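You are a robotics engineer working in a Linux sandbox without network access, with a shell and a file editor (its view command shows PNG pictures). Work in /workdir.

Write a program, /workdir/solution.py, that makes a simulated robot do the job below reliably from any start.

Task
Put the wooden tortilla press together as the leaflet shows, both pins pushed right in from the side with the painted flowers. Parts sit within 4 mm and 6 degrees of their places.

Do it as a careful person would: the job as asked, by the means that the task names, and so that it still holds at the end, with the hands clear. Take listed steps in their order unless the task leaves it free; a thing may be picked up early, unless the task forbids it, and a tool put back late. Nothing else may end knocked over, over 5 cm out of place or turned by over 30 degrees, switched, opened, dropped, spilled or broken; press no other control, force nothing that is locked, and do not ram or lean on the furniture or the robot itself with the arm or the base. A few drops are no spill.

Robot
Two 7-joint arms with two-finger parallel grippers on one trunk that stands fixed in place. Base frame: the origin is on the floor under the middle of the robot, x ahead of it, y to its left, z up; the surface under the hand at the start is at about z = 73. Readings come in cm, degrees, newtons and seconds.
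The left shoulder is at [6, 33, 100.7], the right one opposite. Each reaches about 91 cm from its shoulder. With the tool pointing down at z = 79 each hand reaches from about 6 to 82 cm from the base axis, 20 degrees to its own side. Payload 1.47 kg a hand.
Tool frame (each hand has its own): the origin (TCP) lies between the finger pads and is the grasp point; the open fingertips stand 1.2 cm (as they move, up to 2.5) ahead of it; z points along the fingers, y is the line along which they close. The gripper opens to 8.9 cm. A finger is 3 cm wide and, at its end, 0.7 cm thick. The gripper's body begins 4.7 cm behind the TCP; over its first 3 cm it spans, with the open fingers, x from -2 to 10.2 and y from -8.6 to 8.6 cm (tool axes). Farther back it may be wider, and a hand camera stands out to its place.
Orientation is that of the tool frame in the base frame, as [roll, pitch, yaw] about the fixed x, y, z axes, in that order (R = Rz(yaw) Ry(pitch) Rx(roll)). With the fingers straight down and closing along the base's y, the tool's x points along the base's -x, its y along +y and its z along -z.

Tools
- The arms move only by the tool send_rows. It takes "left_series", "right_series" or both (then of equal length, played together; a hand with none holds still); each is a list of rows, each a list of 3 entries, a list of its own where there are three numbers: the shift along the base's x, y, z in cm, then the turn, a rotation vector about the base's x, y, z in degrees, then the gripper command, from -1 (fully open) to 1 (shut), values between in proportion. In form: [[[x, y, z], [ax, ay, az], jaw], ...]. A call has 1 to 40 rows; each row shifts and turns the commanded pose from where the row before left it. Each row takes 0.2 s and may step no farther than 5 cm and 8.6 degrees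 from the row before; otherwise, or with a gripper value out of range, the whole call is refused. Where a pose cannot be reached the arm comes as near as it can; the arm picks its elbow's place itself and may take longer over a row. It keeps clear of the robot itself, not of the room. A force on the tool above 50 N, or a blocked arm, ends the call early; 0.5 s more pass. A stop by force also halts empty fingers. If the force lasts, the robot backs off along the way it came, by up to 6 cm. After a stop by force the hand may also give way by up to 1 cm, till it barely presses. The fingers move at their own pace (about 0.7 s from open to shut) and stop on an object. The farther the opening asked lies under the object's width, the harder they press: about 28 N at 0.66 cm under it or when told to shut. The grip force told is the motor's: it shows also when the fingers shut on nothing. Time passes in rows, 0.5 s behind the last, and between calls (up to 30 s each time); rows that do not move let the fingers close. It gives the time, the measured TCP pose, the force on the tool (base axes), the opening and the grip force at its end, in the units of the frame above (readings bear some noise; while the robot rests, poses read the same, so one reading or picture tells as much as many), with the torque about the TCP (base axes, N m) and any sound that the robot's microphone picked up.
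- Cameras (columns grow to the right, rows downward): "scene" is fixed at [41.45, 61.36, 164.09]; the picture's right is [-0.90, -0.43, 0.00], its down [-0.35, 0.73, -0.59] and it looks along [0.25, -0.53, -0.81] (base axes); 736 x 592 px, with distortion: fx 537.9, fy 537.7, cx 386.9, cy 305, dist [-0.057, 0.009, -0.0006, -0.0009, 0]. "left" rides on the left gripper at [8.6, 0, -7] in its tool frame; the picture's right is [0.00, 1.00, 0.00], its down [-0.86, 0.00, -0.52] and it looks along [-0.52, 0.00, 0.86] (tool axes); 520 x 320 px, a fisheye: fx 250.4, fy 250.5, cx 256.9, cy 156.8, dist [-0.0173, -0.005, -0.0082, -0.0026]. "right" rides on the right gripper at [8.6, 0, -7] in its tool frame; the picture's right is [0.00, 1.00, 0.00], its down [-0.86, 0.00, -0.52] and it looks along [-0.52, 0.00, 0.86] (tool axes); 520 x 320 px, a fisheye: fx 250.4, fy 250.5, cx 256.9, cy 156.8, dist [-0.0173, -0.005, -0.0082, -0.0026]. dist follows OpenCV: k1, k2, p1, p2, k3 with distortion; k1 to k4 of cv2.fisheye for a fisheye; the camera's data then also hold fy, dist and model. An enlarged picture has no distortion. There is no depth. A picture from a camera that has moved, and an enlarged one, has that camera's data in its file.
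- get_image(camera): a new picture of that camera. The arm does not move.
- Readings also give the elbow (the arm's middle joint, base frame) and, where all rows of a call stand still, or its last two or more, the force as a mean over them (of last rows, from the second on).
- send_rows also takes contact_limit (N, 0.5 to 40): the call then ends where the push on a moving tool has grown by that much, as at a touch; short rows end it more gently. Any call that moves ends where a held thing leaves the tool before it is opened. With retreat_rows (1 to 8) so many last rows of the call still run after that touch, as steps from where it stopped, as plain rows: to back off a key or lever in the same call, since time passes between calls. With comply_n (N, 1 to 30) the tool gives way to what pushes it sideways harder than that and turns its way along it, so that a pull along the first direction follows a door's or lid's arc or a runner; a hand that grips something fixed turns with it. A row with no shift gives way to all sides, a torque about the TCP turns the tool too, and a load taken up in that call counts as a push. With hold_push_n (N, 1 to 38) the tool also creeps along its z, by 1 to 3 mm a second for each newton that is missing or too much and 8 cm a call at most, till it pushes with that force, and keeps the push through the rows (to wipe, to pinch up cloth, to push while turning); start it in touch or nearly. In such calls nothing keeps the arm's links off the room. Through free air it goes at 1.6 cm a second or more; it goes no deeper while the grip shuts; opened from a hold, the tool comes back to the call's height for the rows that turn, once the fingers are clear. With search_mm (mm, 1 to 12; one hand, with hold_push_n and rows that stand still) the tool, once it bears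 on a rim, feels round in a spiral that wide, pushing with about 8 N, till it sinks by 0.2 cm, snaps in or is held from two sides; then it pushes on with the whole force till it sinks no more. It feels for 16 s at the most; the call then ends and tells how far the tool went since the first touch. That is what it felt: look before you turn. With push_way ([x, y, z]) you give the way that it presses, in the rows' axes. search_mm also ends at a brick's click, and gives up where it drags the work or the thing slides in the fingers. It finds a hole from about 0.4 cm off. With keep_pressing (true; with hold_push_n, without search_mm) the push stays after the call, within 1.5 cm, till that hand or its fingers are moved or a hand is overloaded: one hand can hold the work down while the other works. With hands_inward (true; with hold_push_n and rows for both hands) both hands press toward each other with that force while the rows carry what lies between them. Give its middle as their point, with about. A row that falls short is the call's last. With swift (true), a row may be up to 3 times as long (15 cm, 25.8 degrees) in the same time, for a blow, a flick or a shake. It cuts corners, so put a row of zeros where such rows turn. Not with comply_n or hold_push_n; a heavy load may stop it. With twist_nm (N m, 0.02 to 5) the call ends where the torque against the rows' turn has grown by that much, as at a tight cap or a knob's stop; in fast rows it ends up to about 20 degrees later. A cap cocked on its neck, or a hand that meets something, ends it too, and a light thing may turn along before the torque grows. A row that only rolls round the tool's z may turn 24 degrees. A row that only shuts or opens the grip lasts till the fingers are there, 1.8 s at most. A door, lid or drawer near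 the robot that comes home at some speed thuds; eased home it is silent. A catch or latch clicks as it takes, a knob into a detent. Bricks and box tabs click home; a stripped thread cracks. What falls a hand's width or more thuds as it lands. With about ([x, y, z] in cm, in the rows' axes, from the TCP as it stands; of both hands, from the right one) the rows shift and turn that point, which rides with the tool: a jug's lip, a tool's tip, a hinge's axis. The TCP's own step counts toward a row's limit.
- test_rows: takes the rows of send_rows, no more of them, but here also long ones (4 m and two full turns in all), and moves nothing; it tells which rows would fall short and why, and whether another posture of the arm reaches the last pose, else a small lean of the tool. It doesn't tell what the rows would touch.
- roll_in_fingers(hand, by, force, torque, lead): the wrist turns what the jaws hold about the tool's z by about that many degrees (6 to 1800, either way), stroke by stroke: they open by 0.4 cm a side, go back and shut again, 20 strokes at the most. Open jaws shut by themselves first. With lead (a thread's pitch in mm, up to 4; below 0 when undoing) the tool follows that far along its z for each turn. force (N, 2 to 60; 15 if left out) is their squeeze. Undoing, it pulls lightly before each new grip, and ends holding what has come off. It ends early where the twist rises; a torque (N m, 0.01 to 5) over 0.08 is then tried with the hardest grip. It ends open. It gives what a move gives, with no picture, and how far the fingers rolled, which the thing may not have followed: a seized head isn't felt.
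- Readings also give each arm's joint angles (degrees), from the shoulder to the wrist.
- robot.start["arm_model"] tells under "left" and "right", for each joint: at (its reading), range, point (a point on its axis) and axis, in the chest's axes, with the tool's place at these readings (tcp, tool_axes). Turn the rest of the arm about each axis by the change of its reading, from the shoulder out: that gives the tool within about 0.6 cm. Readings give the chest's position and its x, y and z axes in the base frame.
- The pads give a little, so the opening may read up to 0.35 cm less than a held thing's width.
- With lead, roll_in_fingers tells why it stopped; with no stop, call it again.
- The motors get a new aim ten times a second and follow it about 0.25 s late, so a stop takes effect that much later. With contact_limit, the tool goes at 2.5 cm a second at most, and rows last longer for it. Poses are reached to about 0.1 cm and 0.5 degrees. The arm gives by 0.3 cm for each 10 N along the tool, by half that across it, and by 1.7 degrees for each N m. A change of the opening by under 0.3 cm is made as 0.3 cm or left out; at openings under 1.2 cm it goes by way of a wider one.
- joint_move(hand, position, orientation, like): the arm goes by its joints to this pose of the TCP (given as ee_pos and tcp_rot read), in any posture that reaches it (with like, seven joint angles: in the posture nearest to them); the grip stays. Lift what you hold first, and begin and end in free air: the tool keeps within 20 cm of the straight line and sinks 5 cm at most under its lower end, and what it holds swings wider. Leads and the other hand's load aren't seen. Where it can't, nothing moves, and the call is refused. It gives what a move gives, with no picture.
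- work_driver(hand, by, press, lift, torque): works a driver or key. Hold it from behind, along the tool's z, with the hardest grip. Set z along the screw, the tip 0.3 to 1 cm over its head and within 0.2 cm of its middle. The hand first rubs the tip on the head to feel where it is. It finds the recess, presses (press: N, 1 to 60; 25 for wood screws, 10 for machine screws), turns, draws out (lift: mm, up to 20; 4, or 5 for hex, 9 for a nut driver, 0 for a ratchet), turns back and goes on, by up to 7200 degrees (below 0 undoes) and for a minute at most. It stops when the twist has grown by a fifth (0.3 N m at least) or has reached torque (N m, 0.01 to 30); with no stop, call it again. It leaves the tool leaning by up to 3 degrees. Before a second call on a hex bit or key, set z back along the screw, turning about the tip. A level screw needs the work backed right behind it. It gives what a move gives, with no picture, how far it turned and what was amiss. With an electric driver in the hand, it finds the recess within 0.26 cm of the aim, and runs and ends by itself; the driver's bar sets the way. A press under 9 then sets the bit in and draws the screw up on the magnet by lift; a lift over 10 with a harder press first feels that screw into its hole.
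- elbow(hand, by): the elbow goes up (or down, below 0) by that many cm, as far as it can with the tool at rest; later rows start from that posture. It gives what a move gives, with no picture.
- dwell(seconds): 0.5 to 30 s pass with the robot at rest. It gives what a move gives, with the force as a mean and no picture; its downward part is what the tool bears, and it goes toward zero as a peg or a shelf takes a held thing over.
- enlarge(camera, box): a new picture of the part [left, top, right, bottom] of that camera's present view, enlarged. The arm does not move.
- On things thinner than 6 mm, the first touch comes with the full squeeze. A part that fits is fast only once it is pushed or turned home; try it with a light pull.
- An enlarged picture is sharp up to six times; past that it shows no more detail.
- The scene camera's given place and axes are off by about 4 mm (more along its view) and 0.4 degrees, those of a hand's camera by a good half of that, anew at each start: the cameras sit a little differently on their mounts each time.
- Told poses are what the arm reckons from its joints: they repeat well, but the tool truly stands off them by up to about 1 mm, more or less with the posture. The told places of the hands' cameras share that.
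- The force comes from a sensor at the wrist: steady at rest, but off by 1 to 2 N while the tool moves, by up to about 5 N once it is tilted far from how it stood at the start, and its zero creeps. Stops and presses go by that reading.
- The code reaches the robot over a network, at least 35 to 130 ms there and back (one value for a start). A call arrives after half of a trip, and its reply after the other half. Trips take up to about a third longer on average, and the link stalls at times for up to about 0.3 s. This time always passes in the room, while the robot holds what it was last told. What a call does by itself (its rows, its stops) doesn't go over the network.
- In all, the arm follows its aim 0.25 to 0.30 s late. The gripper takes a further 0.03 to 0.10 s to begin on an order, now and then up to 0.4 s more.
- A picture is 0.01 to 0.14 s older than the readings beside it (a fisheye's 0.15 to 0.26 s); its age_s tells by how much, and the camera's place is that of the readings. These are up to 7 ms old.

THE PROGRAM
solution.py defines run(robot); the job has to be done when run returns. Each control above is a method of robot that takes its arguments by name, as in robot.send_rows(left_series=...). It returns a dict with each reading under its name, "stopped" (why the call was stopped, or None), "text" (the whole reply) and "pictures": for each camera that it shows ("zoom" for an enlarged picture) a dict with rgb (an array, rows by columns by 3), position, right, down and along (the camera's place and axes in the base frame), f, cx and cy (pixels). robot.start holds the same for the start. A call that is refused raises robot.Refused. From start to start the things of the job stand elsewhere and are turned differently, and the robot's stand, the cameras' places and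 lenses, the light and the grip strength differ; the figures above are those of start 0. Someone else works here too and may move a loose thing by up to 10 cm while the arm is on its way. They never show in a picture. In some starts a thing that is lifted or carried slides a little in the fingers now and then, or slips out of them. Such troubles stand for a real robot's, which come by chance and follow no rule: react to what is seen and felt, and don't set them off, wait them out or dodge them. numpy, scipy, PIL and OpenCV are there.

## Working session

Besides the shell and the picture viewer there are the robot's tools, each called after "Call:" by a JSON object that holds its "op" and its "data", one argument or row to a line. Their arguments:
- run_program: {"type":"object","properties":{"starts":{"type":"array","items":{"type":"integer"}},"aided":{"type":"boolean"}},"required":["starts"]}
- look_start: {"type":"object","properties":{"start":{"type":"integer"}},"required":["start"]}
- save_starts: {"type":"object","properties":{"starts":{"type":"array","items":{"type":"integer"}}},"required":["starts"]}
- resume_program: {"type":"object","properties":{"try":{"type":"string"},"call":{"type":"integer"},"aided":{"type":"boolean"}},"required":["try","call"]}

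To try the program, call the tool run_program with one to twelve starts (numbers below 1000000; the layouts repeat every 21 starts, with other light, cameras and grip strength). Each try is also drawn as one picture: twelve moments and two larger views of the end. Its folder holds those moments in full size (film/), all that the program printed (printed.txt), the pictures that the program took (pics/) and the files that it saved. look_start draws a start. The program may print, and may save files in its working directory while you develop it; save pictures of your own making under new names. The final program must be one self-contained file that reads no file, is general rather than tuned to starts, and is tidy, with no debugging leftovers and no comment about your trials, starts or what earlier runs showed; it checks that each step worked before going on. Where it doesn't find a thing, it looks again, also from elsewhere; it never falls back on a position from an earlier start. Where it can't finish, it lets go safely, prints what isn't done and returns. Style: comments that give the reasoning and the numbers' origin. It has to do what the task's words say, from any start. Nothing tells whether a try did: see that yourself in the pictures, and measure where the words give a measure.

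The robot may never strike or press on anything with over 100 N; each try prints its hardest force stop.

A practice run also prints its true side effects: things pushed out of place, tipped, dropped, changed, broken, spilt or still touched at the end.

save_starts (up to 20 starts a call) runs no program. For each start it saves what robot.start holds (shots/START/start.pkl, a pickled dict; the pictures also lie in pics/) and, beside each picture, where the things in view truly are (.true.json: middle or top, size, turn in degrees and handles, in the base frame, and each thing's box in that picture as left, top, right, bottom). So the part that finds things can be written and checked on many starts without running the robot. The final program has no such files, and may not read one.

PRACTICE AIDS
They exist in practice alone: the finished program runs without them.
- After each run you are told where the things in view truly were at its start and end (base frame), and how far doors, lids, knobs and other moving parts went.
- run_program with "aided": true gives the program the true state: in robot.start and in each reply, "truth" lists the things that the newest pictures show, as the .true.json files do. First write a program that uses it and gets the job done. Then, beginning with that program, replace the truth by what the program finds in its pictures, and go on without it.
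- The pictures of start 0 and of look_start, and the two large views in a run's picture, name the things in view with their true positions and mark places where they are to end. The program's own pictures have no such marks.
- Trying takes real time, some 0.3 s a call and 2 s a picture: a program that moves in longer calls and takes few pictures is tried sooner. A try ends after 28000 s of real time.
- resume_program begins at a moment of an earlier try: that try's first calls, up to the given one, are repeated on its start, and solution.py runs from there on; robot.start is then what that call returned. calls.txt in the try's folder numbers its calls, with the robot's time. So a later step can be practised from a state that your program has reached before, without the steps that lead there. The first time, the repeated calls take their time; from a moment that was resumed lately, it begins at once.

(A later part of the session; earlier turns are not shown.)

```bash
cd /workdir; cat dev/src/30_vision.py dev/src/40_robot.py
```

```text
# --------------------------------------------------------------------------
# Pictures, and the fit of known shapes to the edges in them
# --------------------------------------------------------------------------

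def soft(value, width):
    return np.clip(0.5 + value / width, 0, 1)


def chroma(rgb):
    """Log ratios red/green and green/blue: they don't change in a shadow."""
    log = np.log(np.maximum(rgb, 0) + 5)
    return log[..., :2] - log[..., 1:]


class Estimate:
    """A pose to be fitted: T0 moved about a pivot, with a spread (cm, degrees)
    for each of the six ways along and about the given axes."""

    def __init__(self, T0, shift, turn, pivot=(0, 0, 0), axes=np.eye(3), shape=None):
        self.T0, self.shape, self.frame = T0, shape, pose(apply(T0, pivot), axes)
        self.sigma = np.r_[np.broadcast_to(shift, 3), np.broadcast_to(turn, 3)]
        self.x, self.T = np.zeros(6), T0
        self.support, self.seen, self.spread = 0.0, 0.0, self.sigma

    def move(self, change):
        self.x = self.x + change
        self.T = self.frame @ pose(self.x[:3], self.x[3:]) @ inv(self.frame) @ self.T0


def loose(shape, T, shift, turn, axes=np.eye(3)):
    return Estimate(T, shift, turn, shape.middle, axes, shape)


class Camera:
    """What is learnt about one camera: its colour cast and how it really sits."""

    def __init__(self, on_hand):
        self.on_hand = on_hand
        self.white = np.array([0.05, 0.12])       # warm room light, till the board has been seen
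        error = 0.22 if on_hand else 0.4          # cm and degrees, from the robot's description
        self.mount = Estimate(SAME, (error, error, 1.6 * error), error)


class View:
    def __init__(self, picture, camera, robot_bodies, pads=None):
        self.picture, self.camera, self.robot_bodies, self.pads = picture, camera, robot_bodies, pads
        axes = np.c_[picture["right"], picture["down"], picture["along"]]
        self.told = pose(picture["position"], Rotation.from_matrix(axes).as_matrix())
        self.image = cv2.GaussianBlur(picture["rgb"].astype(np.float32), (0, 0), 0.7)
        self.size = np.array(self.image.shape[1::-1])
        self.f = np.array([picture["f"], picture.get("fy", picture["f"])])
        # Each arm stands up to 1 mm off its told pose, so one's camera is off to the other.
        self.wobble = Estimate(SAME, 0.15, 0.2)
        self.maps_white = None

    @property
    def T(self):
        return self.told @ self.camera.mount.T @ self.wobble.T

    def project(self, points):
        """Pixels of the points, and which of them lie in the picture."""
        p, model, T = self.picture, self.picture.get("model"), self.T
        x, y, z = T[:3, :3].T @ (points - T[:3, 3]).T
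        ahead = z > 0.5
        x, y = x / np.maximum(z, 0.5), y / np.maximum(z, 0.5)
        r2 = x * x + y * y + 1e-12
        if model == "fisheye":
            k1, k2, k3, k4 = p["dist"]
            theta = np.arctan(np.sqrt(r2))
            t2 = theta * theta
            scale = theta * (1 + t2 * (k1 + t2 * (k2 + t2 * (k3 + t2 * k4)))) / np.sqrt(r2)
            x, y, ahead = x * scale, y * scale, ahead & (theta < 1.0)       # the image circle ends there
        elif model:
            k1, k2, p1, p2, k3 = p["dist"]
            scale = 1 + r2 * (k1 + r2 * (k2 + r2 * k3)) + 2 * (p1 * y + p2 * x)
            x, y, ahead = x * scale + p2 * r2, y * scale + p1 * r2, ahead & (r2 < 1.5)
        u, v = x * self.f[0] + p["cx"], y * self.f[1] + p["cy"]
        return np.stack([u, v], 1), ahead & (u > 2) & (v > 2) & (u < self.size[0] - 3) & (v < self.size[1] - 3)

    def unhidden(self, points, bodies, margin=-0.04):
        """Which points neither the bodies nor the robot hide."""
        eye, clear = self.T[:3, 3], np.ones(len(points), bool)
        for group, extra in ((self.robot_bodies, 0.08), (bodies, margin)):
            for shape, T in group:
                back = inv(T)
                clear[clear] = ~shape.hides(apply(back, eye), apply(back, points[clear]), extra)
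        return clear

    @property
    def maps(self):
        """For each pixel and material, how well the colour fits (0 to 1).

        Against the board's white, redness (the first ratio less the second) is
        under -0.1 for the pale wood, 0.1 to 0.25 for the dark wood and over
        0.5 for the pins' heads. Steel and board are both grey."""
        if self.maps_white is not self.camera.white:
            self.maps_white = self.camera.white
            a, b = np.moveaxis(chroma(self.image) - self.camera.white.astype(np.float32), 2, 0)
            lit = soft(self.image.max(2) - 22, 12)
            pale = soft(b - 0.2, 0.12) * soft(b - a - 0.01, 0.08) * soft(a - 0.05, 0.08)
            dark = soft(a - b - 0.075, 0.06) * soft(0.38 - a + b, 0.12) * soft(a - 0.02, 0.08)
            red = soft(a - b - 0.4, 0.14)
            grey = soft(0.16 - np.hypot(a, b), 0.14)
            self._maps = [pale * lit, dark * lit, red * lit, grey, grey * lit, soft(75 - self.image.max(2), 40)]
        return self._maps

    def sample(self, image, pixels):
        pixels = pixels.astype(np.float32)
        return cv2.remap(image, pixels[..., 0], pixels[..., 1], cv2.INTER_LINEAR,
                         borderMode=cv2.BORDER_REPLICATE)

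    def lookup(self, image, points, bodies=None):
        """The image's values at the points, and which of these are in sight."""
        pixels, seen = self.project(points)
        if bodies is not None:
            seen[seen] = self.unhidden(points[seen], bodies)
        column, row = np.round(pixels.clip(0, self.size - 1)).astype(int).T
        return image[row, column], seen


class Edges:
    """The edge points of one shape in one view, each with the three likeliest
    steps in the picture along its normal."""

    def __init__(self, view, target, bodies, reach):
        self.view, self.target = view, target
        shape, T = target.shape, target.T
        sight = unit(apply(inv(T), view.T[:3, 3]) - shape.points)
        a, b = (shape.face_a * sight).sum(1), (shape.face_b * sight).sum(1)
        rim = ~shape.face_b.any(1)
        outline = (a * b < 0) & ~rim
        crease = ((shape.face_a * shape.face_b).sum(1) < 0.7) & (a > 0.15) & (b > 0.15)
        chosen = np.flatnonzero(outline | crease | (rim & (a > 0.2)))
        points = apply(T, shape.points[chosen])
        pixels, seen = view.project(points)
        if target is not view.pads:
            seen[seen] = view.unhidden(points[seen], bodies)
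        chosen, points, pixels = chosen[seen], points[seen], pixels[seen]
        self.count = len(chosen)
        if not self.count:
            return
        tangent = (view.project(points + 0.01 * shape.tangent[chosen] @ T[:3, :3].T)[0] - pixels) * 100
        self.length = np.linalg.norm(tangent, axis=1) * shape.step[chosen]
        tangent = unit(tangent)
        normal = tangent[:, ::-1] * [-1, 1]
        outward = (shape.face_a + shape.face_b)[chosen] @ T[:3, :3].T
        flip = ((view.project(points + 0.01 * outward)[0] - pixels) * normal).sum(1) < 0
        normal[flip] *= -1
        self.local, self.pixels, self.normal = shape.points[chosen], pixels, normal
        self.kind = np.where(outline, 0, np.where(rim, 1, 2))[chosen]
        self.scale = view.f[0] / np.linalg.norm(points - view.T[:3, 3], axis=1)    # pixels per cm
        self.slope = np.stack([((view.project(points + 0.01 * axis)[0] - pixels) * normal).sum(1)
                               for axis in (X, Y, Z)], 1) * 100
        self.search(shape.materials[chosen], tangent, reach)

    def search(self, materials, tangent, reach):
        view = self.view
        radius = int(np.clip(2.5 * reach * np.median(self.scale), 3, 70))
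        offsets = np.arange(-radius - 5, radius + 6)
        line = self.pixels[:, None] + self.normal[:, None] * offsets[:, None]
        rgb = sum(view.sample(view.image, line + tangent[:, None] * k) for k in (-1.2, 0, 1.2)) / 3
        match = np.zeros(line.shape[:2], np.float32)
        for material in set(materials):
            match[materials == material] = view.sample(view.maps[material], line[materials == material])

        def at(values, k):
            return values[:, 5 + k:values.shape[1] - 5 + k]

        step = np.linalg.norm(np.gradient(rgb, axis=1), axis=2)
        level = 0.02 * rgb.mean(2) + 1.2
        # Steel mirrors the room in bright stripes; only its change of hue counts.
        steel = self.steel = materials == STEEL
        step[steel] = np.linalg.norm(np.gradient(chroma(rgb[steel]), axis=1), axis=2) * 60
        level[steel] = 1.5
        inside = (at(match, -2) + at(match, -3) + at(match, -4)) / 3
        outside = (at(match, 2) + at(match, 3) + at(match, 4)) / 3
        kind = self.kind[:, None]
        colour = np.where(kind == 0, (0.03 + inside) * (1 - 0.7 * outside),
                          np.where(kind == 1, 0.1 + 0.7 * np.maximum(inside, outside), 0.4 * inside * outside))
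        colour[steel] = (inside * (inside - outside).clip(0, 1))[steel]
        left, mid, right = at(step, -1), at(step, 0), at(step, 1)
        strength = mid ** 2 / (mid ** 2 + at(level, 0) ** 2 * 2)
        weight = np.where((mid > left) & (mid >= right), strength * colour, 0)
        place = offsets[5:-5] + 0.5 * (left - right) / np.minimum(left - 2 * mid + right, -1e-6)
        best = np.argsort(-weight * np.exp(-(offsets[5:-5] / radius) ** 2), axis=1)[:, :3]
        self.weight = np.take_along_axis(weight, best, 1)
        self.place = np.take_along_axis(place, best, 1).clip(-100, 100)

    def misses(self):
        """Pixels from each edge point to its three candidates, and the points."""
        points = apply(self.target.T, self.local)
        pixels = self.view.project(points)[0]
        return self.place - ((pixels - self.pixels) * self.normal).sum(1, keepdims=True), points

    def equations(self, tolerance, columns):
        """Weighted residuals and their derivatives by each estimate in columns."""
        miss, points = self.misses()
        sigma = np.hypot(tolerance * self.scale, 0.5)
        share = self.weight * np.exp(-0.5 * (miss / sigma[:, None]) ** 2)
        residual = (share * miss).sum(1) / (share.sum(1) + 1e-9)
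        # Errors along an edge go together over some 12 pixels.
        weight = share.sum(1) / (share.sum(1) + 0.12) * np.minimum(self.length / 12, 1) / sigma ** 2
        jacobian = np.zeros((self.count, 6 * len(columns)))
        for k, estimate in enumerate(columns):
            if estimate is self.target:
                frame, sign = estimate.frame @ pose(estimate.x[:3]), 1
            elif estimate is self.view.wobble or estimate is self.view.camera.mount:
                frame, sign = self.view.T, -1
            else:
                continue
            turning = np.radians(np.cross(points - frame[:3, 3], self.slope))
            jacobian[:, 6 * k:6 * k + 6] = sign * np.hstack([self.slope @ frame[:3, :3], turning @ frame[:3, :3]])
        return jacobian, residual, weight

    def support(self):
        """Length (cm) of the outline that the picture bears out, and of all of it."""
        miss = self.misses()[0]
        near = np.abs(miss) < np.hypot(0.05 * self.scale, 0.9)[:, None]
        length = self.length / self.scale * (self.kind < 2) * ~self.steel
        return length @ np.minimum((self.weight * near).max(1) / 0.3, 1), length.sum()


def colour_share(views, shape, T, bodies):
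    """The share of the shape, as far as it's in sight, that shows its colour."""
    points = apply(T, (PIN_HEAD if shape is PIN else shape).template[0])
    values, seen = np.moveaxis([view.lookup(view.maps[shape.material], points, bodies) for view in views], 1, 0)
    return ((values * seen).sum() + 1) / (seen.sum() + 1)


def fit(views, targets, bodies, reach=0.5, also=()):
    """Moves the targets (and the cameras' estimates in also) till their edges lie
    on those in the views. The search narrows from reach (cm) round by round.
    Each target gets its support (0 to 1), the outline seen (cm) and its spread."""
    columns = [*targets, *also]
    prior = np.concatenate([estimate.sigma for estimate in columns]) ** -2.0
    while True:
        hiding = list(bodies) + [(target.shape, target.T) for target in targets]
        groups = [Edges(view, target, hiding, reach) for view in views for target in targets]
        groups += [Edges(view, view.pads, [], reach / 2) for view in views if view.pads and view.camera.mount in also]
        groups = [group for group in groups if group.count]
        for tolerance in reach * np.array([1, 1, 0.7, 0.5, 0.35]):
            normal = np.diag(prior)
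            pull = -prior * np.concatenate([estimate.x for estimate in columns])
            for group in groups:
                jacobian, residual, weight = group.equations(tolerance, columns)
                normal += (jacobian.T * weight) @ jacobian
                pull += (jacobian.T * weight) @ residual
            for estimate, change in zip(columns, np.linalg.solve(normal, pull).reshape(-1, 6)):
                estimate.move(change)
        if reach < 0.06:
            break
        reach *= 0.5
    for target, spread in zip(targets, np.sqrt(np.diag(np.linalg.inv(normal))).reshape(-1, 6)):
        found, target.seen = np.sum([(0, 0)] + [g.support() for g in groups if g.target is target], 0)
        others = [body for body in hiding if body[0] is not target.shape or gap(body[1], target.T)[0] > 0.5]
        target.support = found / max(target.seen, 3.0) * colour_share(views, target.shape, target.T, others)
        target.spread = spread


# --------------------------------------------------------------------------
# The arms
# --------------------------------------------------------------------------

class Trouble(Exception):
    """A step didn't work out; the caller looks again and tries anew."""


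TOOL_DOWN = np.diag([-1.0, 1, -1])      # fingers down, the camera on the robot's side


def tool_pose(at, yaw=0.0, swing=(0, 0, 0)):
    return pose(at, swing) @ turned(Z, yaw) @ pose(turn=TOOL_DOWN)


def swing_and_yaw(T):
    """Splits a tool's orientation into its lean from the vertical and its yaw."""
    swing = unit(np.cross(-Z, T[:3, 2])) * angle_between(-Z, T[:3, 2])
    return swing, heading((pose(turn=-swing) @ T)[:3, 0]) - 180


def glide(A, B, step=3.5, turn=7.0, extra_yaw=0.0):
    """The poses after A on a straight line to B. Lean and yaw change evenly, and
    extra_yaw of a full turn takes the long way round."""
    (swing_a, yaw_a), (swing_b, yaw_b) = swing_and_yaw(A), swing_and_yaw(B)
    shift, swing, yaw = B[:3, 3] - A[:3, 3], swing_b - swing_a, wrap(yaw_b - yaw_a) + extra_yaw
    count = int(max(np.linalg.norm(shift) / step, (np.linalg.norm(swing) + abs(yaw)) / turn)) + 1
    return [tool_pose(A[:3, 3] + s * shift, yaw_a + s * yaw, swing_a + s * swing)
            for s in np.arange(1, count + 1) / count]


def limb(a, b, radius):
    """A rod round the line from a to b, standing for a link of an arm."""
    ball = radius * unit([v for v in itertools.product((-1, 0, 1), repeat=3) if any(v)])
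    return Shape().solid(np.vstack([a + ball, b + ball])).done(), np.eye(4)


class Arm:
    # From the arm model: shoulder to elbow, elbow to wrist, the wrist's offsets
    # along and across the tool, and the forearm axis's angle to its link.
    UPPER, FORE, ALONG, ACROSS, CRANK = 29.77, 35.12, 24.7, 7.6, np.radians(12.75)

    def __init__(self, rig, name):
        self.rig, self.name, self.side = rig, name, 1 if name == "left" else -1
        self.model = rig.robot.start["arm_model"][name]
        self.chest = pose(rig.state["chest position"], np.transpose(rig.state["chest axes"]))
        self.shoulder = apply(self.chest, self.model["point"][0])
        self.jaw = -1.0
        self.load = None          # the part in the fingers
        self.grip = None          # and its pose in the tool frame
        # Out of the other arm's way, and leaning so that its camera watches the press.
        self.park = tool_pose((31, 48 * self.side, 103), -55 * self.side,
                              apply(turned(Z, -55 * self.side), -36 * Y))

    def reading(self, what):
        return np.array(self.rig.state[f"{self.name}_{what}"], float)

    @property
    def T(self):
        return pose(self.reading("ee_pos"),
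                    Rotation.from_euler("xyz", self.reading("tcp_rot"), degrees=True).as_matrix())

    @property
    def opening(self):
        return float(self.reading("gripper_width"))

    def bodies(self):
        """The hand and the links as they stand now."""
        moved, points = self.chest, []
        for point, axis, change in zip(self.model["point"], self.model["axis"],
                                       self.reading("joint angles") - self.model["at"]):
            points.append(apply(moved, point))
            moved = moved @ pose(point) @ turned(axis, change) @ pose(-np.array(point))
        hub = apply(self.T, -self.ALONG * Z)
        return [(hand_shape(round(self.opening, 1)), self.T), limb(points[0], points[2], 8),
                limb(points[3], points[4], 10), limb(points[4], hub, 6.5)]

    def posture(self, poses):
        """For each tool pose, with the elbow up: the spare reach (cm), the
        wrist's bend, and the last joint's angle. A straight or side-turned wrist
        counts as no bend, as the arm swings its elbow about wildly there."""
        poses = np.asarray(poses)
        z = poses[:, :3, 2]
        hub = poses[:, :3, 3] - self.ALONG * z - self.shoulder

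        def across(v):
            return unit(v - z * (v * z).sum(1, keepdims=True))

        outward = offset = across(hub * [1, 1, 0] + 0.3 * np.linalg.norm(hub, axis=1, keepdims=True) * Z)
        for _ in range(6):
            wrist = hub - self.ACROSS * offset
            d = np.linalg.norm(wrist, axis=1)
            inner = np.arccos(np.clip((d ** 2 + self.FORE ** 2 - self.UPPER ** 2) / (2 * d * self.FORE), -1, 1))
            pitch = (np.arcsin(wrist[:, 2] / d) - inner - self.CRANK)[:, None]
            forearm = unit(wrist * [1, 1, 0]) * np.cos(pitch) + Z * np.sin(pitch)
            offset = across(forearm)
        bend = np.degrees(np.arccos((forearm * z).sum(1).clip(-1, 1))) * ((offset * outward).sum(1) > 0.3)
        roll = np.degrees(np.arctan2((offset * poses[:, :3, 1]).sum(1), (offset * poses[:, :3, 0]).sum(1)))
        return self.UPPER + self.FORE - d, bend * (d > 17), roll * self.side

    def strain(self, poses):
        """0 for an easy pose, more near the arm's limits, infinite beyond them."""
        spare, bend, roll = self.posture(poses)
        cost = (np.maximum(3.5 - spare, 0) / 2 + np.maximum(28 - bend, 0) / 12
                + np.maximum(np.abs(roll) - 165, 0) / 20)
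        return np.where((spare > 0.9) & (bend > 16), cost, np.inf)

    def pulled_in(self, T):
        """The pose, drawn towards the shoulder as far as the reach demands."""
        while self.posture([T])[0][0] < 1.5:
            T = shifted(T, unit(self.shoulder - T[:3, 3]) * [0.5, 0.5, 0])
        return T

    def sweep(self, stations):
        """Poses from here through the stations. Where the last joint would run into
        its stop, the leg after the first station turns the other way round."""
        def through(extra_yaw):
            legs = zip([self.T] + stations, stations)
            return [T for k, (A, B) in enumerate(legs) for T in glide(A, B, extra_yaw=extra_yaw * (k == 1))]

        rolls = np.r_[self.reading("joint angles")[6], self.posture(through(0))[2]]
        return through(-360 * self.side * np.round(np.unwrap(rolls, period=360)[-1] / 360))

    def raise_elbow(self):
        """An elbow that has swung aside stays there, and would cost reach later."""
        hub = apply(self.T, -self.ALONG * Z) - self.shoulder
        if abs((self.reading("elbow") - self.shoulder) @ unit(np.cross(hub, Z))) > 7:
            self.rig.state = self.rig.robot.elbow(hand=self.name, by=25)

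    def rows(self, poses, jaw):
        rows, last = [], self.T
        for T in poses:
            rows.append([(T[:3, 3] - last[:3, 3]).tolist(), rotvec(T @ inv(last)).tolist(), float(jaw)])
            last = T
        return rows

    def reaches(self, poses):
        """Asks the robot whether it can follow the poses. Long rows will do for that."""
        stride = len(poses) // 38 + 1
        rows = self.rows(poses[::-stride][::-1], self.jaw)
        try:
            return "fall short" not in self.rig.robot.test_rows(**{self.name + "_series": rows})["text"]
        except self.rig.robot.Refused:
            return False

    def follow(self, poses, opening=None, **options):
        """Plays the poses, and tells why the arm stopped, if it did."""
        if opening is not None:
            self.jaw = float(np.clip(1 - 2 * opening / FULL_OPENING, -1, 1))
        rows = self.rows(poses, self.jaw)
        for first in range(0, len(rows), 40):
            self.rig.state = self.rig.robot.send_rows(
                **{self.name + "_series": rows[first:first + 40]}, **options)
            if self.rig.state["stopped"]:
                return self.rig.state["stopped"]
        return None

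    def go(self, T, step=1.5, **options):
        """A straight move that comes to rest, since pictures lag the arm."""
        return self.follow(glide(self.T, T, step, min(4 * step, 7)) + [T], **options)

    def fingers(self, opening):
        self.follow([self.T], opening)


class Rig:
    """The robot's two arms and three cameras."""

    def __init__(self, robot):
        self.robot, self.state = robot, robot.start
        self.left, self.right = self.arms = Arm(self, "left"), Arm(self, "right")
        self.cameras = {name: Camera(name != "scene") for name in ("scene", "left", "right")}
        self.wide = {name: self.view(name, picture) for name, picture in robot.start["pictures"].items()}
        self.lens = {arm.name: inv(arm.T) @ self.wide[arm.name].told for arm in self.arms}

    def other(self, arm):
        return self.left if arm is self.right else self.right

    def view(self, name, picture):
        bodies, pads = [], None
        for arm in self.arms:
            if arm.name == name:
                bodies.append((hand_shape(round(arm.opening, 1), False), arm.T))
                pads = loose(pad_edges(arm.opening), arm.T, 0, 0)
            else:
                bodies += arm.bodies()
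        return View(picture, self.cameras[name], bodies, pads)

    def look(self, name):
        return self.view(name, self.robot.get_image(camera=name)["pictures"][name])

    def zoom(self, arm, points):
        """An enlarged picture round the points. Its box counts in undistorted pixels."""
        wide = copy.copy(self.wide[arm.name])
        wide.picture, wide.told = {**wide.picture, "model": None}, arm.T @ self.lens[arm.name]
        pixels = wide.project(points)[0].clip(0, wide.size)
        low, high = pixels.min(0), pixels.max(0)
        half = np.clip((high - low) / 2 + 8, wide.size.min() / 9, wide.size / 2)
        middle = np.clip((low + high) / 2, half, wide.size - half)
        reply = self.robot.enlarge(camera=arm.name, box=[int(v) for v in np.r_[middle - half, middle + half]])
        return self.view(arm.name, reply["pictures"]["zoom"])
```

```bash
cd /workdir; cat dev/src/45_parts.py dev/src/50_find.py dev/src/60_bench.py
```

```text
# --------------------------------------------------------------------------
# The parts: how they rest, how they can be held, and where they go
# --------------------------------------------------------------------------

SLACK = 1.3          # the fingers come in this much wider than the part


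class Grasp:
    """The tool's pose in a part's frame. The fingers close along an axis, their tips
    at a point; they lean about that axis, with the camera low at angles over 0.
    Fitting is the extra cost of putting the part into the press held like this."""

    def __init__(self, tips, closing, angle, width, cost, fitting):
        T = pose(tips, np.c_[np.cross(closing, -Z), closing, -Z]) @ turned(Y, -angle)
        self.T = T @ pose(-fingertip(width) * Z)
        self.width, self.cost, self.fitting = width, cost, fitting

    def outline(self):
        """The hand's corners in the part's frame, as columns."""
        corners = apply(self.T, hand_shape(self.width).corners)
        return np.c_[corners, np.ones(len(corners))].T


def flat_grasps(shape, point, closing, width, angles, fitting):
    """Grasps on two parallel faces. They cost more the less of the pads bears."""
    pad = np.array([(x, 0, fingertip(width) - z) for x in np.arange(-1.4, 1.5, 0.2) for z in np.arange(0.1, 3.7, 0.2)])
    for side, angle, depth in itertools.product((1, -1), angles, np.arange(1.3, -0.6, -0.25)):
        grasp = Grasp(point, side * closing, angle, width, 0, fitting(side, angle))
        grasp.T = grasp.T @ pose(depth * Z)
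        area = 0.04 * (shape.distances(apply(grasp.T, pad)) < 0).sum()
        grasp.cost = 0.3 * max(8 - area, 0)
        if area > 1.3 and clearances(hand_shape(width + SLACK), grasp.T, [(shape, SAME)])[0] > 0.3:
            yield grasp


def post_grasps(shape):
    # With the camera a little low it has the best view of the foot and the mortise.
    def fitting(side, angle):
        return abs(angle - 10) / 60 if -30 <= angle <= 40 else np.inf

    upright = range(-50, 51, 10)
    lying = [sign * angle for sign in (1, -1) for angle in (60, 75, 90, 105, 120, 130)]
    for closing, width in ((Y, 1.8), (X, 3.0)):
        yield from flat_grasps(shape, (0, 0, 0), closing, width, upright, fitting)
        yield from flat_grasps(shape, shape.middle, closing, width, lying, lambda side, angle: np.inf)


def bar_grasps(shape, x):
    # The camera is to ride over the hinge, where it sees the bar's end and both posts.
    def fitting(side, angle):
        return abs(angle) / 60 if side * x > 0 else np.inf

    return flat_grasps(shape, (x, 0, 0), Y, 3.0, range(-30, 31, 5), fitting)


def pin_grasps():
    # The 3 cm pads end 4.5 mm short of the head's face, which has to meet the post,
    # and 3.5 mm above the board. The camera must be able to see the tip.
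    for side, lean in itertools.product((1, -1), range(-20, 31, 5)):
        tips = (0, -0.45 - 1.5 * np.cos(np.radians(lean)), 1.5 * np.sin(np.radians(abs(lean))) - 1.3)
        fitting = abs(lean - 20) / 25 + 0.5 * (side > 0) if lean >= 0 else np.inf
        yield Grasp(tips, side * X, -side * lean, 2.3, 0, fitting)


class Kind:
    """Rests are the ways a part can lie on a flat top, the usual one first.
    Twins are the turns that make no difference to it. Lookalikes are turns about
    a point that change its outline so little that only its edges tell them apart."""

    def __init__(self, name, shape, rests, twins, grasps, lookalikes=(), about=None):
        self.name, self.shape, self.rests, self.twins, self.grasps = name, shape, rests, twins, list(grasps)
        about = pose(shape.middle if about is None else about)
        self.lookalikes = [SAME] + [about @ turn @ inv(about) for turn in lookalikes]


SHORT, TALL = (Kind(name, shape, [SAME, turned(X, 90), turned(Y, 90), turned(X, -90), turned(Y, -90)],
                    [SAME, turned(Z, 180)], post_grasps(shape),
                    [turned(Z, 45), turned(Z, 90), turned(Z, 135), turned(X, 180), turned(X, 180) @ turned(Z, 90)])
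               for name, shape in (("short post", SHORT_POST), ("tall post", TALL_POST)))
# The plate is held 2 cm off its middle of mass, the light lever 6 cm, towards their hinges.
PLATE_KIND = Kind("plate", PLATE, [SAME], [SAME], bar_grasps(PLATE, 8.5),
                  [turned(Z, yaw) for yaw in (90, 180, 270)], (HINGE_X, 0, 0))
LEVER_KIND = Kind("lever", LEVER, [SAME], [SAME], bar_grasps(LEVER, -6.5), [turned(Z, 180)])
# A pin lies with its tip down, or level on its rests with 5.5 mm of air under its head.
PIN_KIND = Kind("pin", PIN, [turned(X, -4.5), pose(0.55 * Z)],
                [turned(Y, roll) for roll in (0, 12, -12, 24, -24)], pin_grasps())


class Part:
    def __init__(self, kind):
        self.kind, self.shape = kind, kind.shape
        self.T = None            # where it was last seen; None while it's lost
        self.step = None         # the step that has put it into the press


class Step:
    """A part goes to its place along a way, the last stroke (cm) of it in a close fit."""

    def __init__(self, text, kind, x, y, stroke, way=-Z):
        self.text, self.kind, self.stroke, self.way = text, kind, stroke, way
        self.goal = pose((x, y, PLATE_HINGE_Z if x < 0 else LEVER_HINGE_Z))
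        self.tip = way * (kind.shape.corners @ way).max()      # what goes in first


# The leaflet's order. Of two posts the far one goes first, so as not to be in the other's way.
STEPS = [Step("far short post", SHORT, -HINGE_X, POST_Y, MORTISE_DEPTH),
         Step("near short post", SHORT, -HINGE_X, -POST_Y, MORTISE_DEPTH),
         Step("plate", PLATE_KIND, -HINGE_X, 0, POST_TOP + 1.4),
         Step("plate's pin", PIN_KIND, -HINGE_X, -POST_FACE_Y, SHAFT_LENGTH, Y),
         Step("far tall post", TALL, HINGE_X, POST_Y, MORTISE_DEPTH),
         Step("near tall post", TALL, HINGE_X, -POST_Y, MORTISE_DEPTH),
         Step("lever", LEVER_KIND, HINGE_X, 0, POST_TOP + 1.3),
         Step("lever's pin", PIN_KIND, HINGE_X, -POST_FACE_Y, SHAFT_LENGTH, Y)]


# --------------------------------------------------------------------------
# Finding things: a colour's visual hull, a template on it, then the edge fit
# --------------------------------------------------------------------------

TABLE_TOP = 73.0                       # from the robot's description; the fit refines it
CELL = 0.6                             # a third of a post's thickness
FIELD = np.array([[14, -72, TABLE_TOP - 1.5], [100, 72, TABLE_TOP + 16]])     # all that the arms reach


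def visual_hull(views, material, bodies, floors=()):
    """For each cell of the field, 0 to 1: do all views that see it show the material?
    A view doesn't count where a known thing of that colour stands behind the cell."""
    size = np.ceil((FIELD[1] - FIELD[0]) / CELL).astype(int)
    points = FIELD[0] + CELL * np.indices(size).reshape(3, -1).T
    hits = sum(np.prod(view.lookup(view.maps[material], points), 0) for view in views)
    likely = np.flatnonzero((hits > 1.5) & (points[:, 2] > TABLE_TOP))
    for shape, T in [*bodies, *floors]:
        likely = likely[shape.distances(apply(inv(T), points[likely]), 0.5) > 0]
    points, alike = points[likely], [body for body in bodies if body[0].material == material]
    values, seen = np.moveaxis([view.lookup(view.maps[material], points, bodies) for view in views], 1, 0)
    telling = [view.unhidden(points + 40 * unit(points - view.T[:3, 3]), alike) for view in views]
    hull = np.zeros(size.prod(), np.float32)
    hull[likely] = np.minimum((values * seen * telling).sum(0) / 3, 1) * np.exp(-0.5 * ((1 - values) * seen).sum(0))
    return hull.reshape(size)


def likely_poses(hull, shape, rest, count):
    """The poses, resting that way at any yaw, in which the shape fills the hull best."""
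    inside, around = shape.template
    anchor = inside[np.argmin(np.linalg.norm(inside - inside.mean(0), axis=1))]
    big = shape.radius > 10
    cells = np.argwhere(hull > 0.3)
    cells = cells[(cells[:, :2] % (1 + big) == 0).all(1)]
    if not len(cells):
        return []
    pad = int(2 * shape.radius / CELL) + 4
    padded = np.pad(hull, pad)
    strides = np.array(padded.strides) // padded.itemsize
    index = ((cells + pad) @ strides)[:, None]
    turns = [turned(Z, yaw) @ rest for yaw in range(0, 360, 5 if big else 15)]

    def filling(points, turn):
        return padded.ravel()[index + np.round(apply(turn, points - anchor) / CELL).astype(int) @ strides].mean(1)

    scores = np.array([filling(inside, turn) - filling(around, turn) for turn in turns])
    best, found = scores.max(0), []
    while best.max() > 0.1 and len(found) < count:
        k = best.argmax()
        found.append((best[k], shifted(turns[scores[:, k].argmax()] @ pose(-anchor), FIELD[0] + CELL * cells[k])))
        best[np.linalg.norm((cells - cells[k])[:, :2], axis=1) * CELL < 1.5] = 0
    return found


def pin_poses(views, hull, bodies):
    """A pin's head is a red blob, and its shaft a bright grey ridge that runs out from it."""
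    ridges = [view.maps[STEEL] * soft(cv2.morphologyEx(grey, cv2.MORPH_TOPHAT, np.ones((9, 9))) / grey - 0.12, 0.2)
              for view in views for grey in [view.image.mean(2) + 10]]
    found = []
    for head in better_half(likely_poses(hull, PIN_HEAD, SAME, 4)):
        # It lies level on its rests, and on a flat top with its tip down.
        poses = [pose(apply(head, PIN_HEAD.middle), Z * yaw) @ turned(X, pitch) @ pose(-PIN_HEAD.middle)
                 for yaw in range(0, 360, 3) for pitch in (0, -4.5)]
        points = np.vstack([apply(T, np.outer(np.linspace(1, 7, 12), Y)) for T in poses])
        values, seen = np.moveaxis([view.lookup(ridge, points, bodies) for view, ridge in zip(views, ridges)], 1, 0)
        scores = ((values * seen).sum(0) / (seen.sum(0) + 1)).reshape(len(poses), -1).mean(1)
        found.append((scores.max(), poses[scores.argmax()]))
    return found


def fits(views, shape, poses, bodies, reach=0.6):
    """Fits the shape from each of the poses; the result that agrees best comes first."""
    estimates = [loose(shape, T, 0.6, (4, 4, 12)) for T in poses]
    for estimate in estimates:
        fit(views, [estimate], bodies, reach)
    return sorted(estimates, key=lambda estimate: -estimate.support)


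def better_half(scored_poses):
    best = max([score for score, _ in scored_poses], default=0)
    return [T for score, T in scored_poses if score > 0.5 * best]


def learn_white(views, points, bodies, share):
    """Sets each camera's white from that share of the points which is brightest."""
    for camera in {view.camera for view in views}:
        rgb = np.vstack([values[seen] for values, seen in
                         (view.lookup(view.image, points, bodies) for view in views if view.camera is camera)])
        if len(rgb) > 100:
            camera.white = np.median(chroma(rgb[rgb.min(1) >= np.quantile(rgb.min(1), 1 - share)]), 0)


# --------------------------------------------------------------------------
# What is known of the bench, and the ways across it
# --------------------------------------------------------------------------

# Tool places and yaws for the left hand, mirrored for the right: over the near
# table, the board's front and its far corner, outwards from the middle, and
# inwards from the side. They are 12 cm and more above the tallest part.
SURVEY = [((37, 22, 100), 15), ((52, 14, 97), 20), ((66, 35, 98), 25), ((65, 11, 97), 85), ((66, 42, 98), 255)]
SEEN_WELL = 0.45          # true fits have 0.6 to 0.9 of support, false ones up to 0.3


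class Bench:
    def __init__(self, rig):
        self.rig = rig
        self.site = None          # the base's frame with y away from the robot,
        self.press = None         # and with y away from the flowers
        self.parts = [Part(step.kind) for step in STEPS]
        self.surveys = 0

    def floors(self):
        return [(TABLE, self.site), (BOARD, self.site), (BASE, self.press)]

    def level(self, points):
        """The height of the floor under each point."""
        levels = np.zeros(len(points))
        for shape, T in self.floors():
            low, high, local = shape.corners.min(0), shape.corners.max(0), apply(inv(T), points)
            levels[((local > low) & (local < high))[:, :2].all(1)] = T[2, 3] + high[2]
        return levels

    def things(self, *without):
        """All that stands on the table and the board."""
        if self.site is None:
            return []
        for arm in self.rig.arms:
            if arm.load:
                arm.load.T = arm.T @ arm.grip
        return ([(FITTINGS, self.site), (LEAFLET, self.site @ LEAFLET_PLACE)]
                + [(part.shape, part.T) for part in self.parts if part.T is not None and part not in without])

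    def screens(self, *without):
        """All that can hide something from a camera."""
        return [(BASE, self.press)] + self.things(*without)

    def loose_parts(self):
        return [part for part in self.parts if part.step is None and part.T is not None]

    def hinge(self, step):
        """The parts, in their order, that are already at the same end of the base as a step's."""
        return [part for other in STEPS[:STEPS.index(step)] for part in self.parts
                if part.step is other and other.goal[0, 3] == step.goal[0, 3]]

    def move_press(self, T):
        for part in self.parts:
            if part.step:
                part.T = T @ inv(self.press) @ part.T
        self.press = T

    # ---- moving about

    def travel(self, arm, goal, opening=None):
        """Up, across and down, as low as is safe, so that nothing could fall far."""
        for poses in self.routes(arm, goal):
            if arm.reaches(poses):
                stopped = arm.follow(poses + [goal] * 2, opening)
                if stopped:
                    raise Trouble(f"the {arm.name} arm stopped on its way: {stopped}")
                arm.raise_elbow()
                if gap(arm.T, goal)[0] > 1:
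                    raise Trouble(f"the {arm.name} arm fell short")
                return
        raise Trouble(f"the {arm.name} arm finds no way")

    def routes(self, arm, goal):
        start = arm.T
        bodies = self.floors() + self.things(arm.load) if self.site is not None else []
        moving = [(hand_shape(round(arm.opening, 1)), SAME)] + ([(arm.load.shape, arm.grip)] if arm.load else [])

        def room(T):
            return min([2.0] + [d for shape, held in moving for d in clearances(shape, T @ held, bodies)])

        enough = min(room(start), room(goal)) - 0.1
        awkward = []
        for height in np.arange(max(start[2, 3], goal[2, 3]), 112, 3.0):
            up, over = (arm.pulled_in(shifted(T, (height - T[2, 3]) * Z)) for T in (start, goal))
            direct = arm.sweep([up, over, goal])
            middle = direct[len(direct) // 2]
            upright = arm.pulled_in(tool_pose([*middle[:2, 3], height], swing_and_yaw(middle)[1]))
            for poses in (direct, arm.sweep([up, upright, over, goal])):
                if all(room(T) >= enough for T in poses):
                    if (arm.posture(poses)[1] > 12).all():
                        yield poses
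                    else:
                        awkward.append(poses)
        yield from awkward

    def park(self, arm):
        if gap(arm.T, arm.park)[0] > 2:
            self.travel(arm, arm.park)

    # ---- looking

    def survey(self):
        """Looks at the whole bench with all cameras, each time from other places."""
        aside = np.random.default_rng(self.surveys).uniform(-1, 1, 4) * [4, 7, 2, 10] * (self.surveys > 0)
        self.surveys += 1
        views = []
        for arm in self.rig.arms:
            self.park(self.rig.other(arm))
            for (x, y, z), yaw in SURVEY:
                T = tool_pose(aside[:3] + (x, y * arm.side, z), (yaw + abs(aside[3])) * arm.side)
                self.travel(arm, arm.pulled_in(T), FULL_OPENING)
                views.append(self.rig.look(arm.name))
        self.park(arm)
        self.understand(views + [self.rig.look("scene")])

    def understand(self, views):
        first = self.site is None
        if first:
            self.find_base(views)
        self.confirm(views)
        hulls = {}
        # Big parts first, as they hide the small ones.
        for part in sorted(self.parts, key=lambda part: -part.shape.radius):
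            if part.T is None:
                material = part.shape.material
                if material not in hulls:
                    hulls[material] = visual_hull(views, material, self.screens(), self.floors())
                self.find(part, views, hulls[material])
        if first:
            self.calibrate(views, 0.25)
        for part in self.loose_parts():
            self.settle(part)

    def find_base(self, views):
        # The board is the brightest thing in front of the robot.
        learn_white(views, np.array([(x, y, TABLE_TOP) for x in range(40, 86) for y in range(-40, 41)]), [], 0.2)
        poses = likely_poses(visual_hull(views, DARK, []), BASE, SAME, 4)
        base = next(iter(fits(views, BASE, better_half(poses), [], 1.0)), None)
        if base is None or base.support < 0.3:
            raise Trouble("the base isn't to be seen")
        self.site = self.press = pose(base.T[:3, 3], Z * (heading(base.T[:3, 0]) + 180 * (base.T[0, 1] < 0)))
        board = [(x, y, BOARD_Z) for x in range(-34, 35) for y in range(-18, 15)]
        learn_white(views, apply(self.site, board), self.screens(), 0.5)
        self.calibrate(views, 0.8)

    def calibrate(self, views, reach):
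        """Fits the cameras' mounts together with everything that has been found."""
        base, board = (loose(shape, self.site, (0.5, 0.5, 0.3), (0.05, 0.05, 1)) for shape in (BASE, BOARD))
        parts = {part: loose(part.shape, part.T, 0.3, 2) for part in self.loose_parts()}
        fit(views, [base, board, *parts.values()], self.things(*parts), reach,
            [camera.mount for camera in self.rig.cameras.values()])
        self.site = self.press = base.T
        for part, estimate in parts.items():
            part.T = estimate.T

    def find(self, part, views, hull):
        kind = part.kind
        if kind is PIN_KIND:
            poses = pin_poses(views, hull, self.screens())
        else:
            poses = [found for k, rest in enumerate(kind.rests[:3])
                     for found in likely_poses(hull, part.shape, rest, 2 if k else 5)]
        best = None
        roughs = fits(views, part.shape, better_half(poses), self.screens())
        for rough in sorted(roughs, key=lambda rough: not self.at_rest(part.shape, rough.T))[:4]:
            for estimate in fits(views, part.shape, [rough.T @ turn for turn in kind.lookalikes], self.screens()):
                if (estimate.support > (best.support if best else SEEN_WELL) and estimate.seen > 2 * part.shape.radius
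                        and self.at_rest(part.shape, estimate.T)):
                    best = estimate
            if best and best.support > 0.75:
                break
        if best:
            part.T = best.T
            cells = np.argwhere(hull > 0)
            hull[tuple(cells[part.shape.distances(apply(inv(part.T), FIELD[0] + CELL * cells)) < 1].T)] = 0
        part.estimate = best

    def settle(self, part):
        """Lays a part's pose flat if it's nearly so, since a fit is weakest in height and tilt."""
        corners, middle = apply(part.T, part.shape.corners), apply(part.T, part.shape.middle)
        level, least = self.level([middle])[0], 0.6
        for rest in part.kind.rests:
            up = part.T[:3, :3] @ rest[2, :3]
            change = pose(middle, unit(np.cross(up, Z)) * angle_between(up, Z)) @ pose(-middle)
            change[2, 3] += level + rest[2, 3] - apply(change, corners)[:, 2].min()
            moved = np.linalg.norm(apply(change, corners) - corners, axis=1).max()
            if moved < least:
                least, flat = moved, change @ part.T
        if least < 0.6:
            part.T = flat

    def at_rest(self, shape, T):
        """Whether a thing so placed bears on something, and runs into nothing."""
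        bodies = self.floors() + self.things()
        room = clearances(shape, T, bodies)
        shared = max((body.distances(apply(inv(U) @ T, shape.template[0])) < 0).mean() for body, U in bodies)
        return (min(room) > -0.6 and shared < 0.2
                and any(d < 0.6 for d, (body, _) in zip(room, bodies) if body is not LEAFLET))

    def confirm(self, views):
        """Forgets the loose parts that are in sight but no longer where they were."""
        for part in self.loose_parts():
            estimate = loose(part.shape, part.T, 0.15, 1.5)
            fit(views, [estimate], self.screens(part), 0.25)
            part.estimate = estimate
            if estimate.seen > 2 * part.shape.radius and estimate.support < 0.3:
                part.T = None
```

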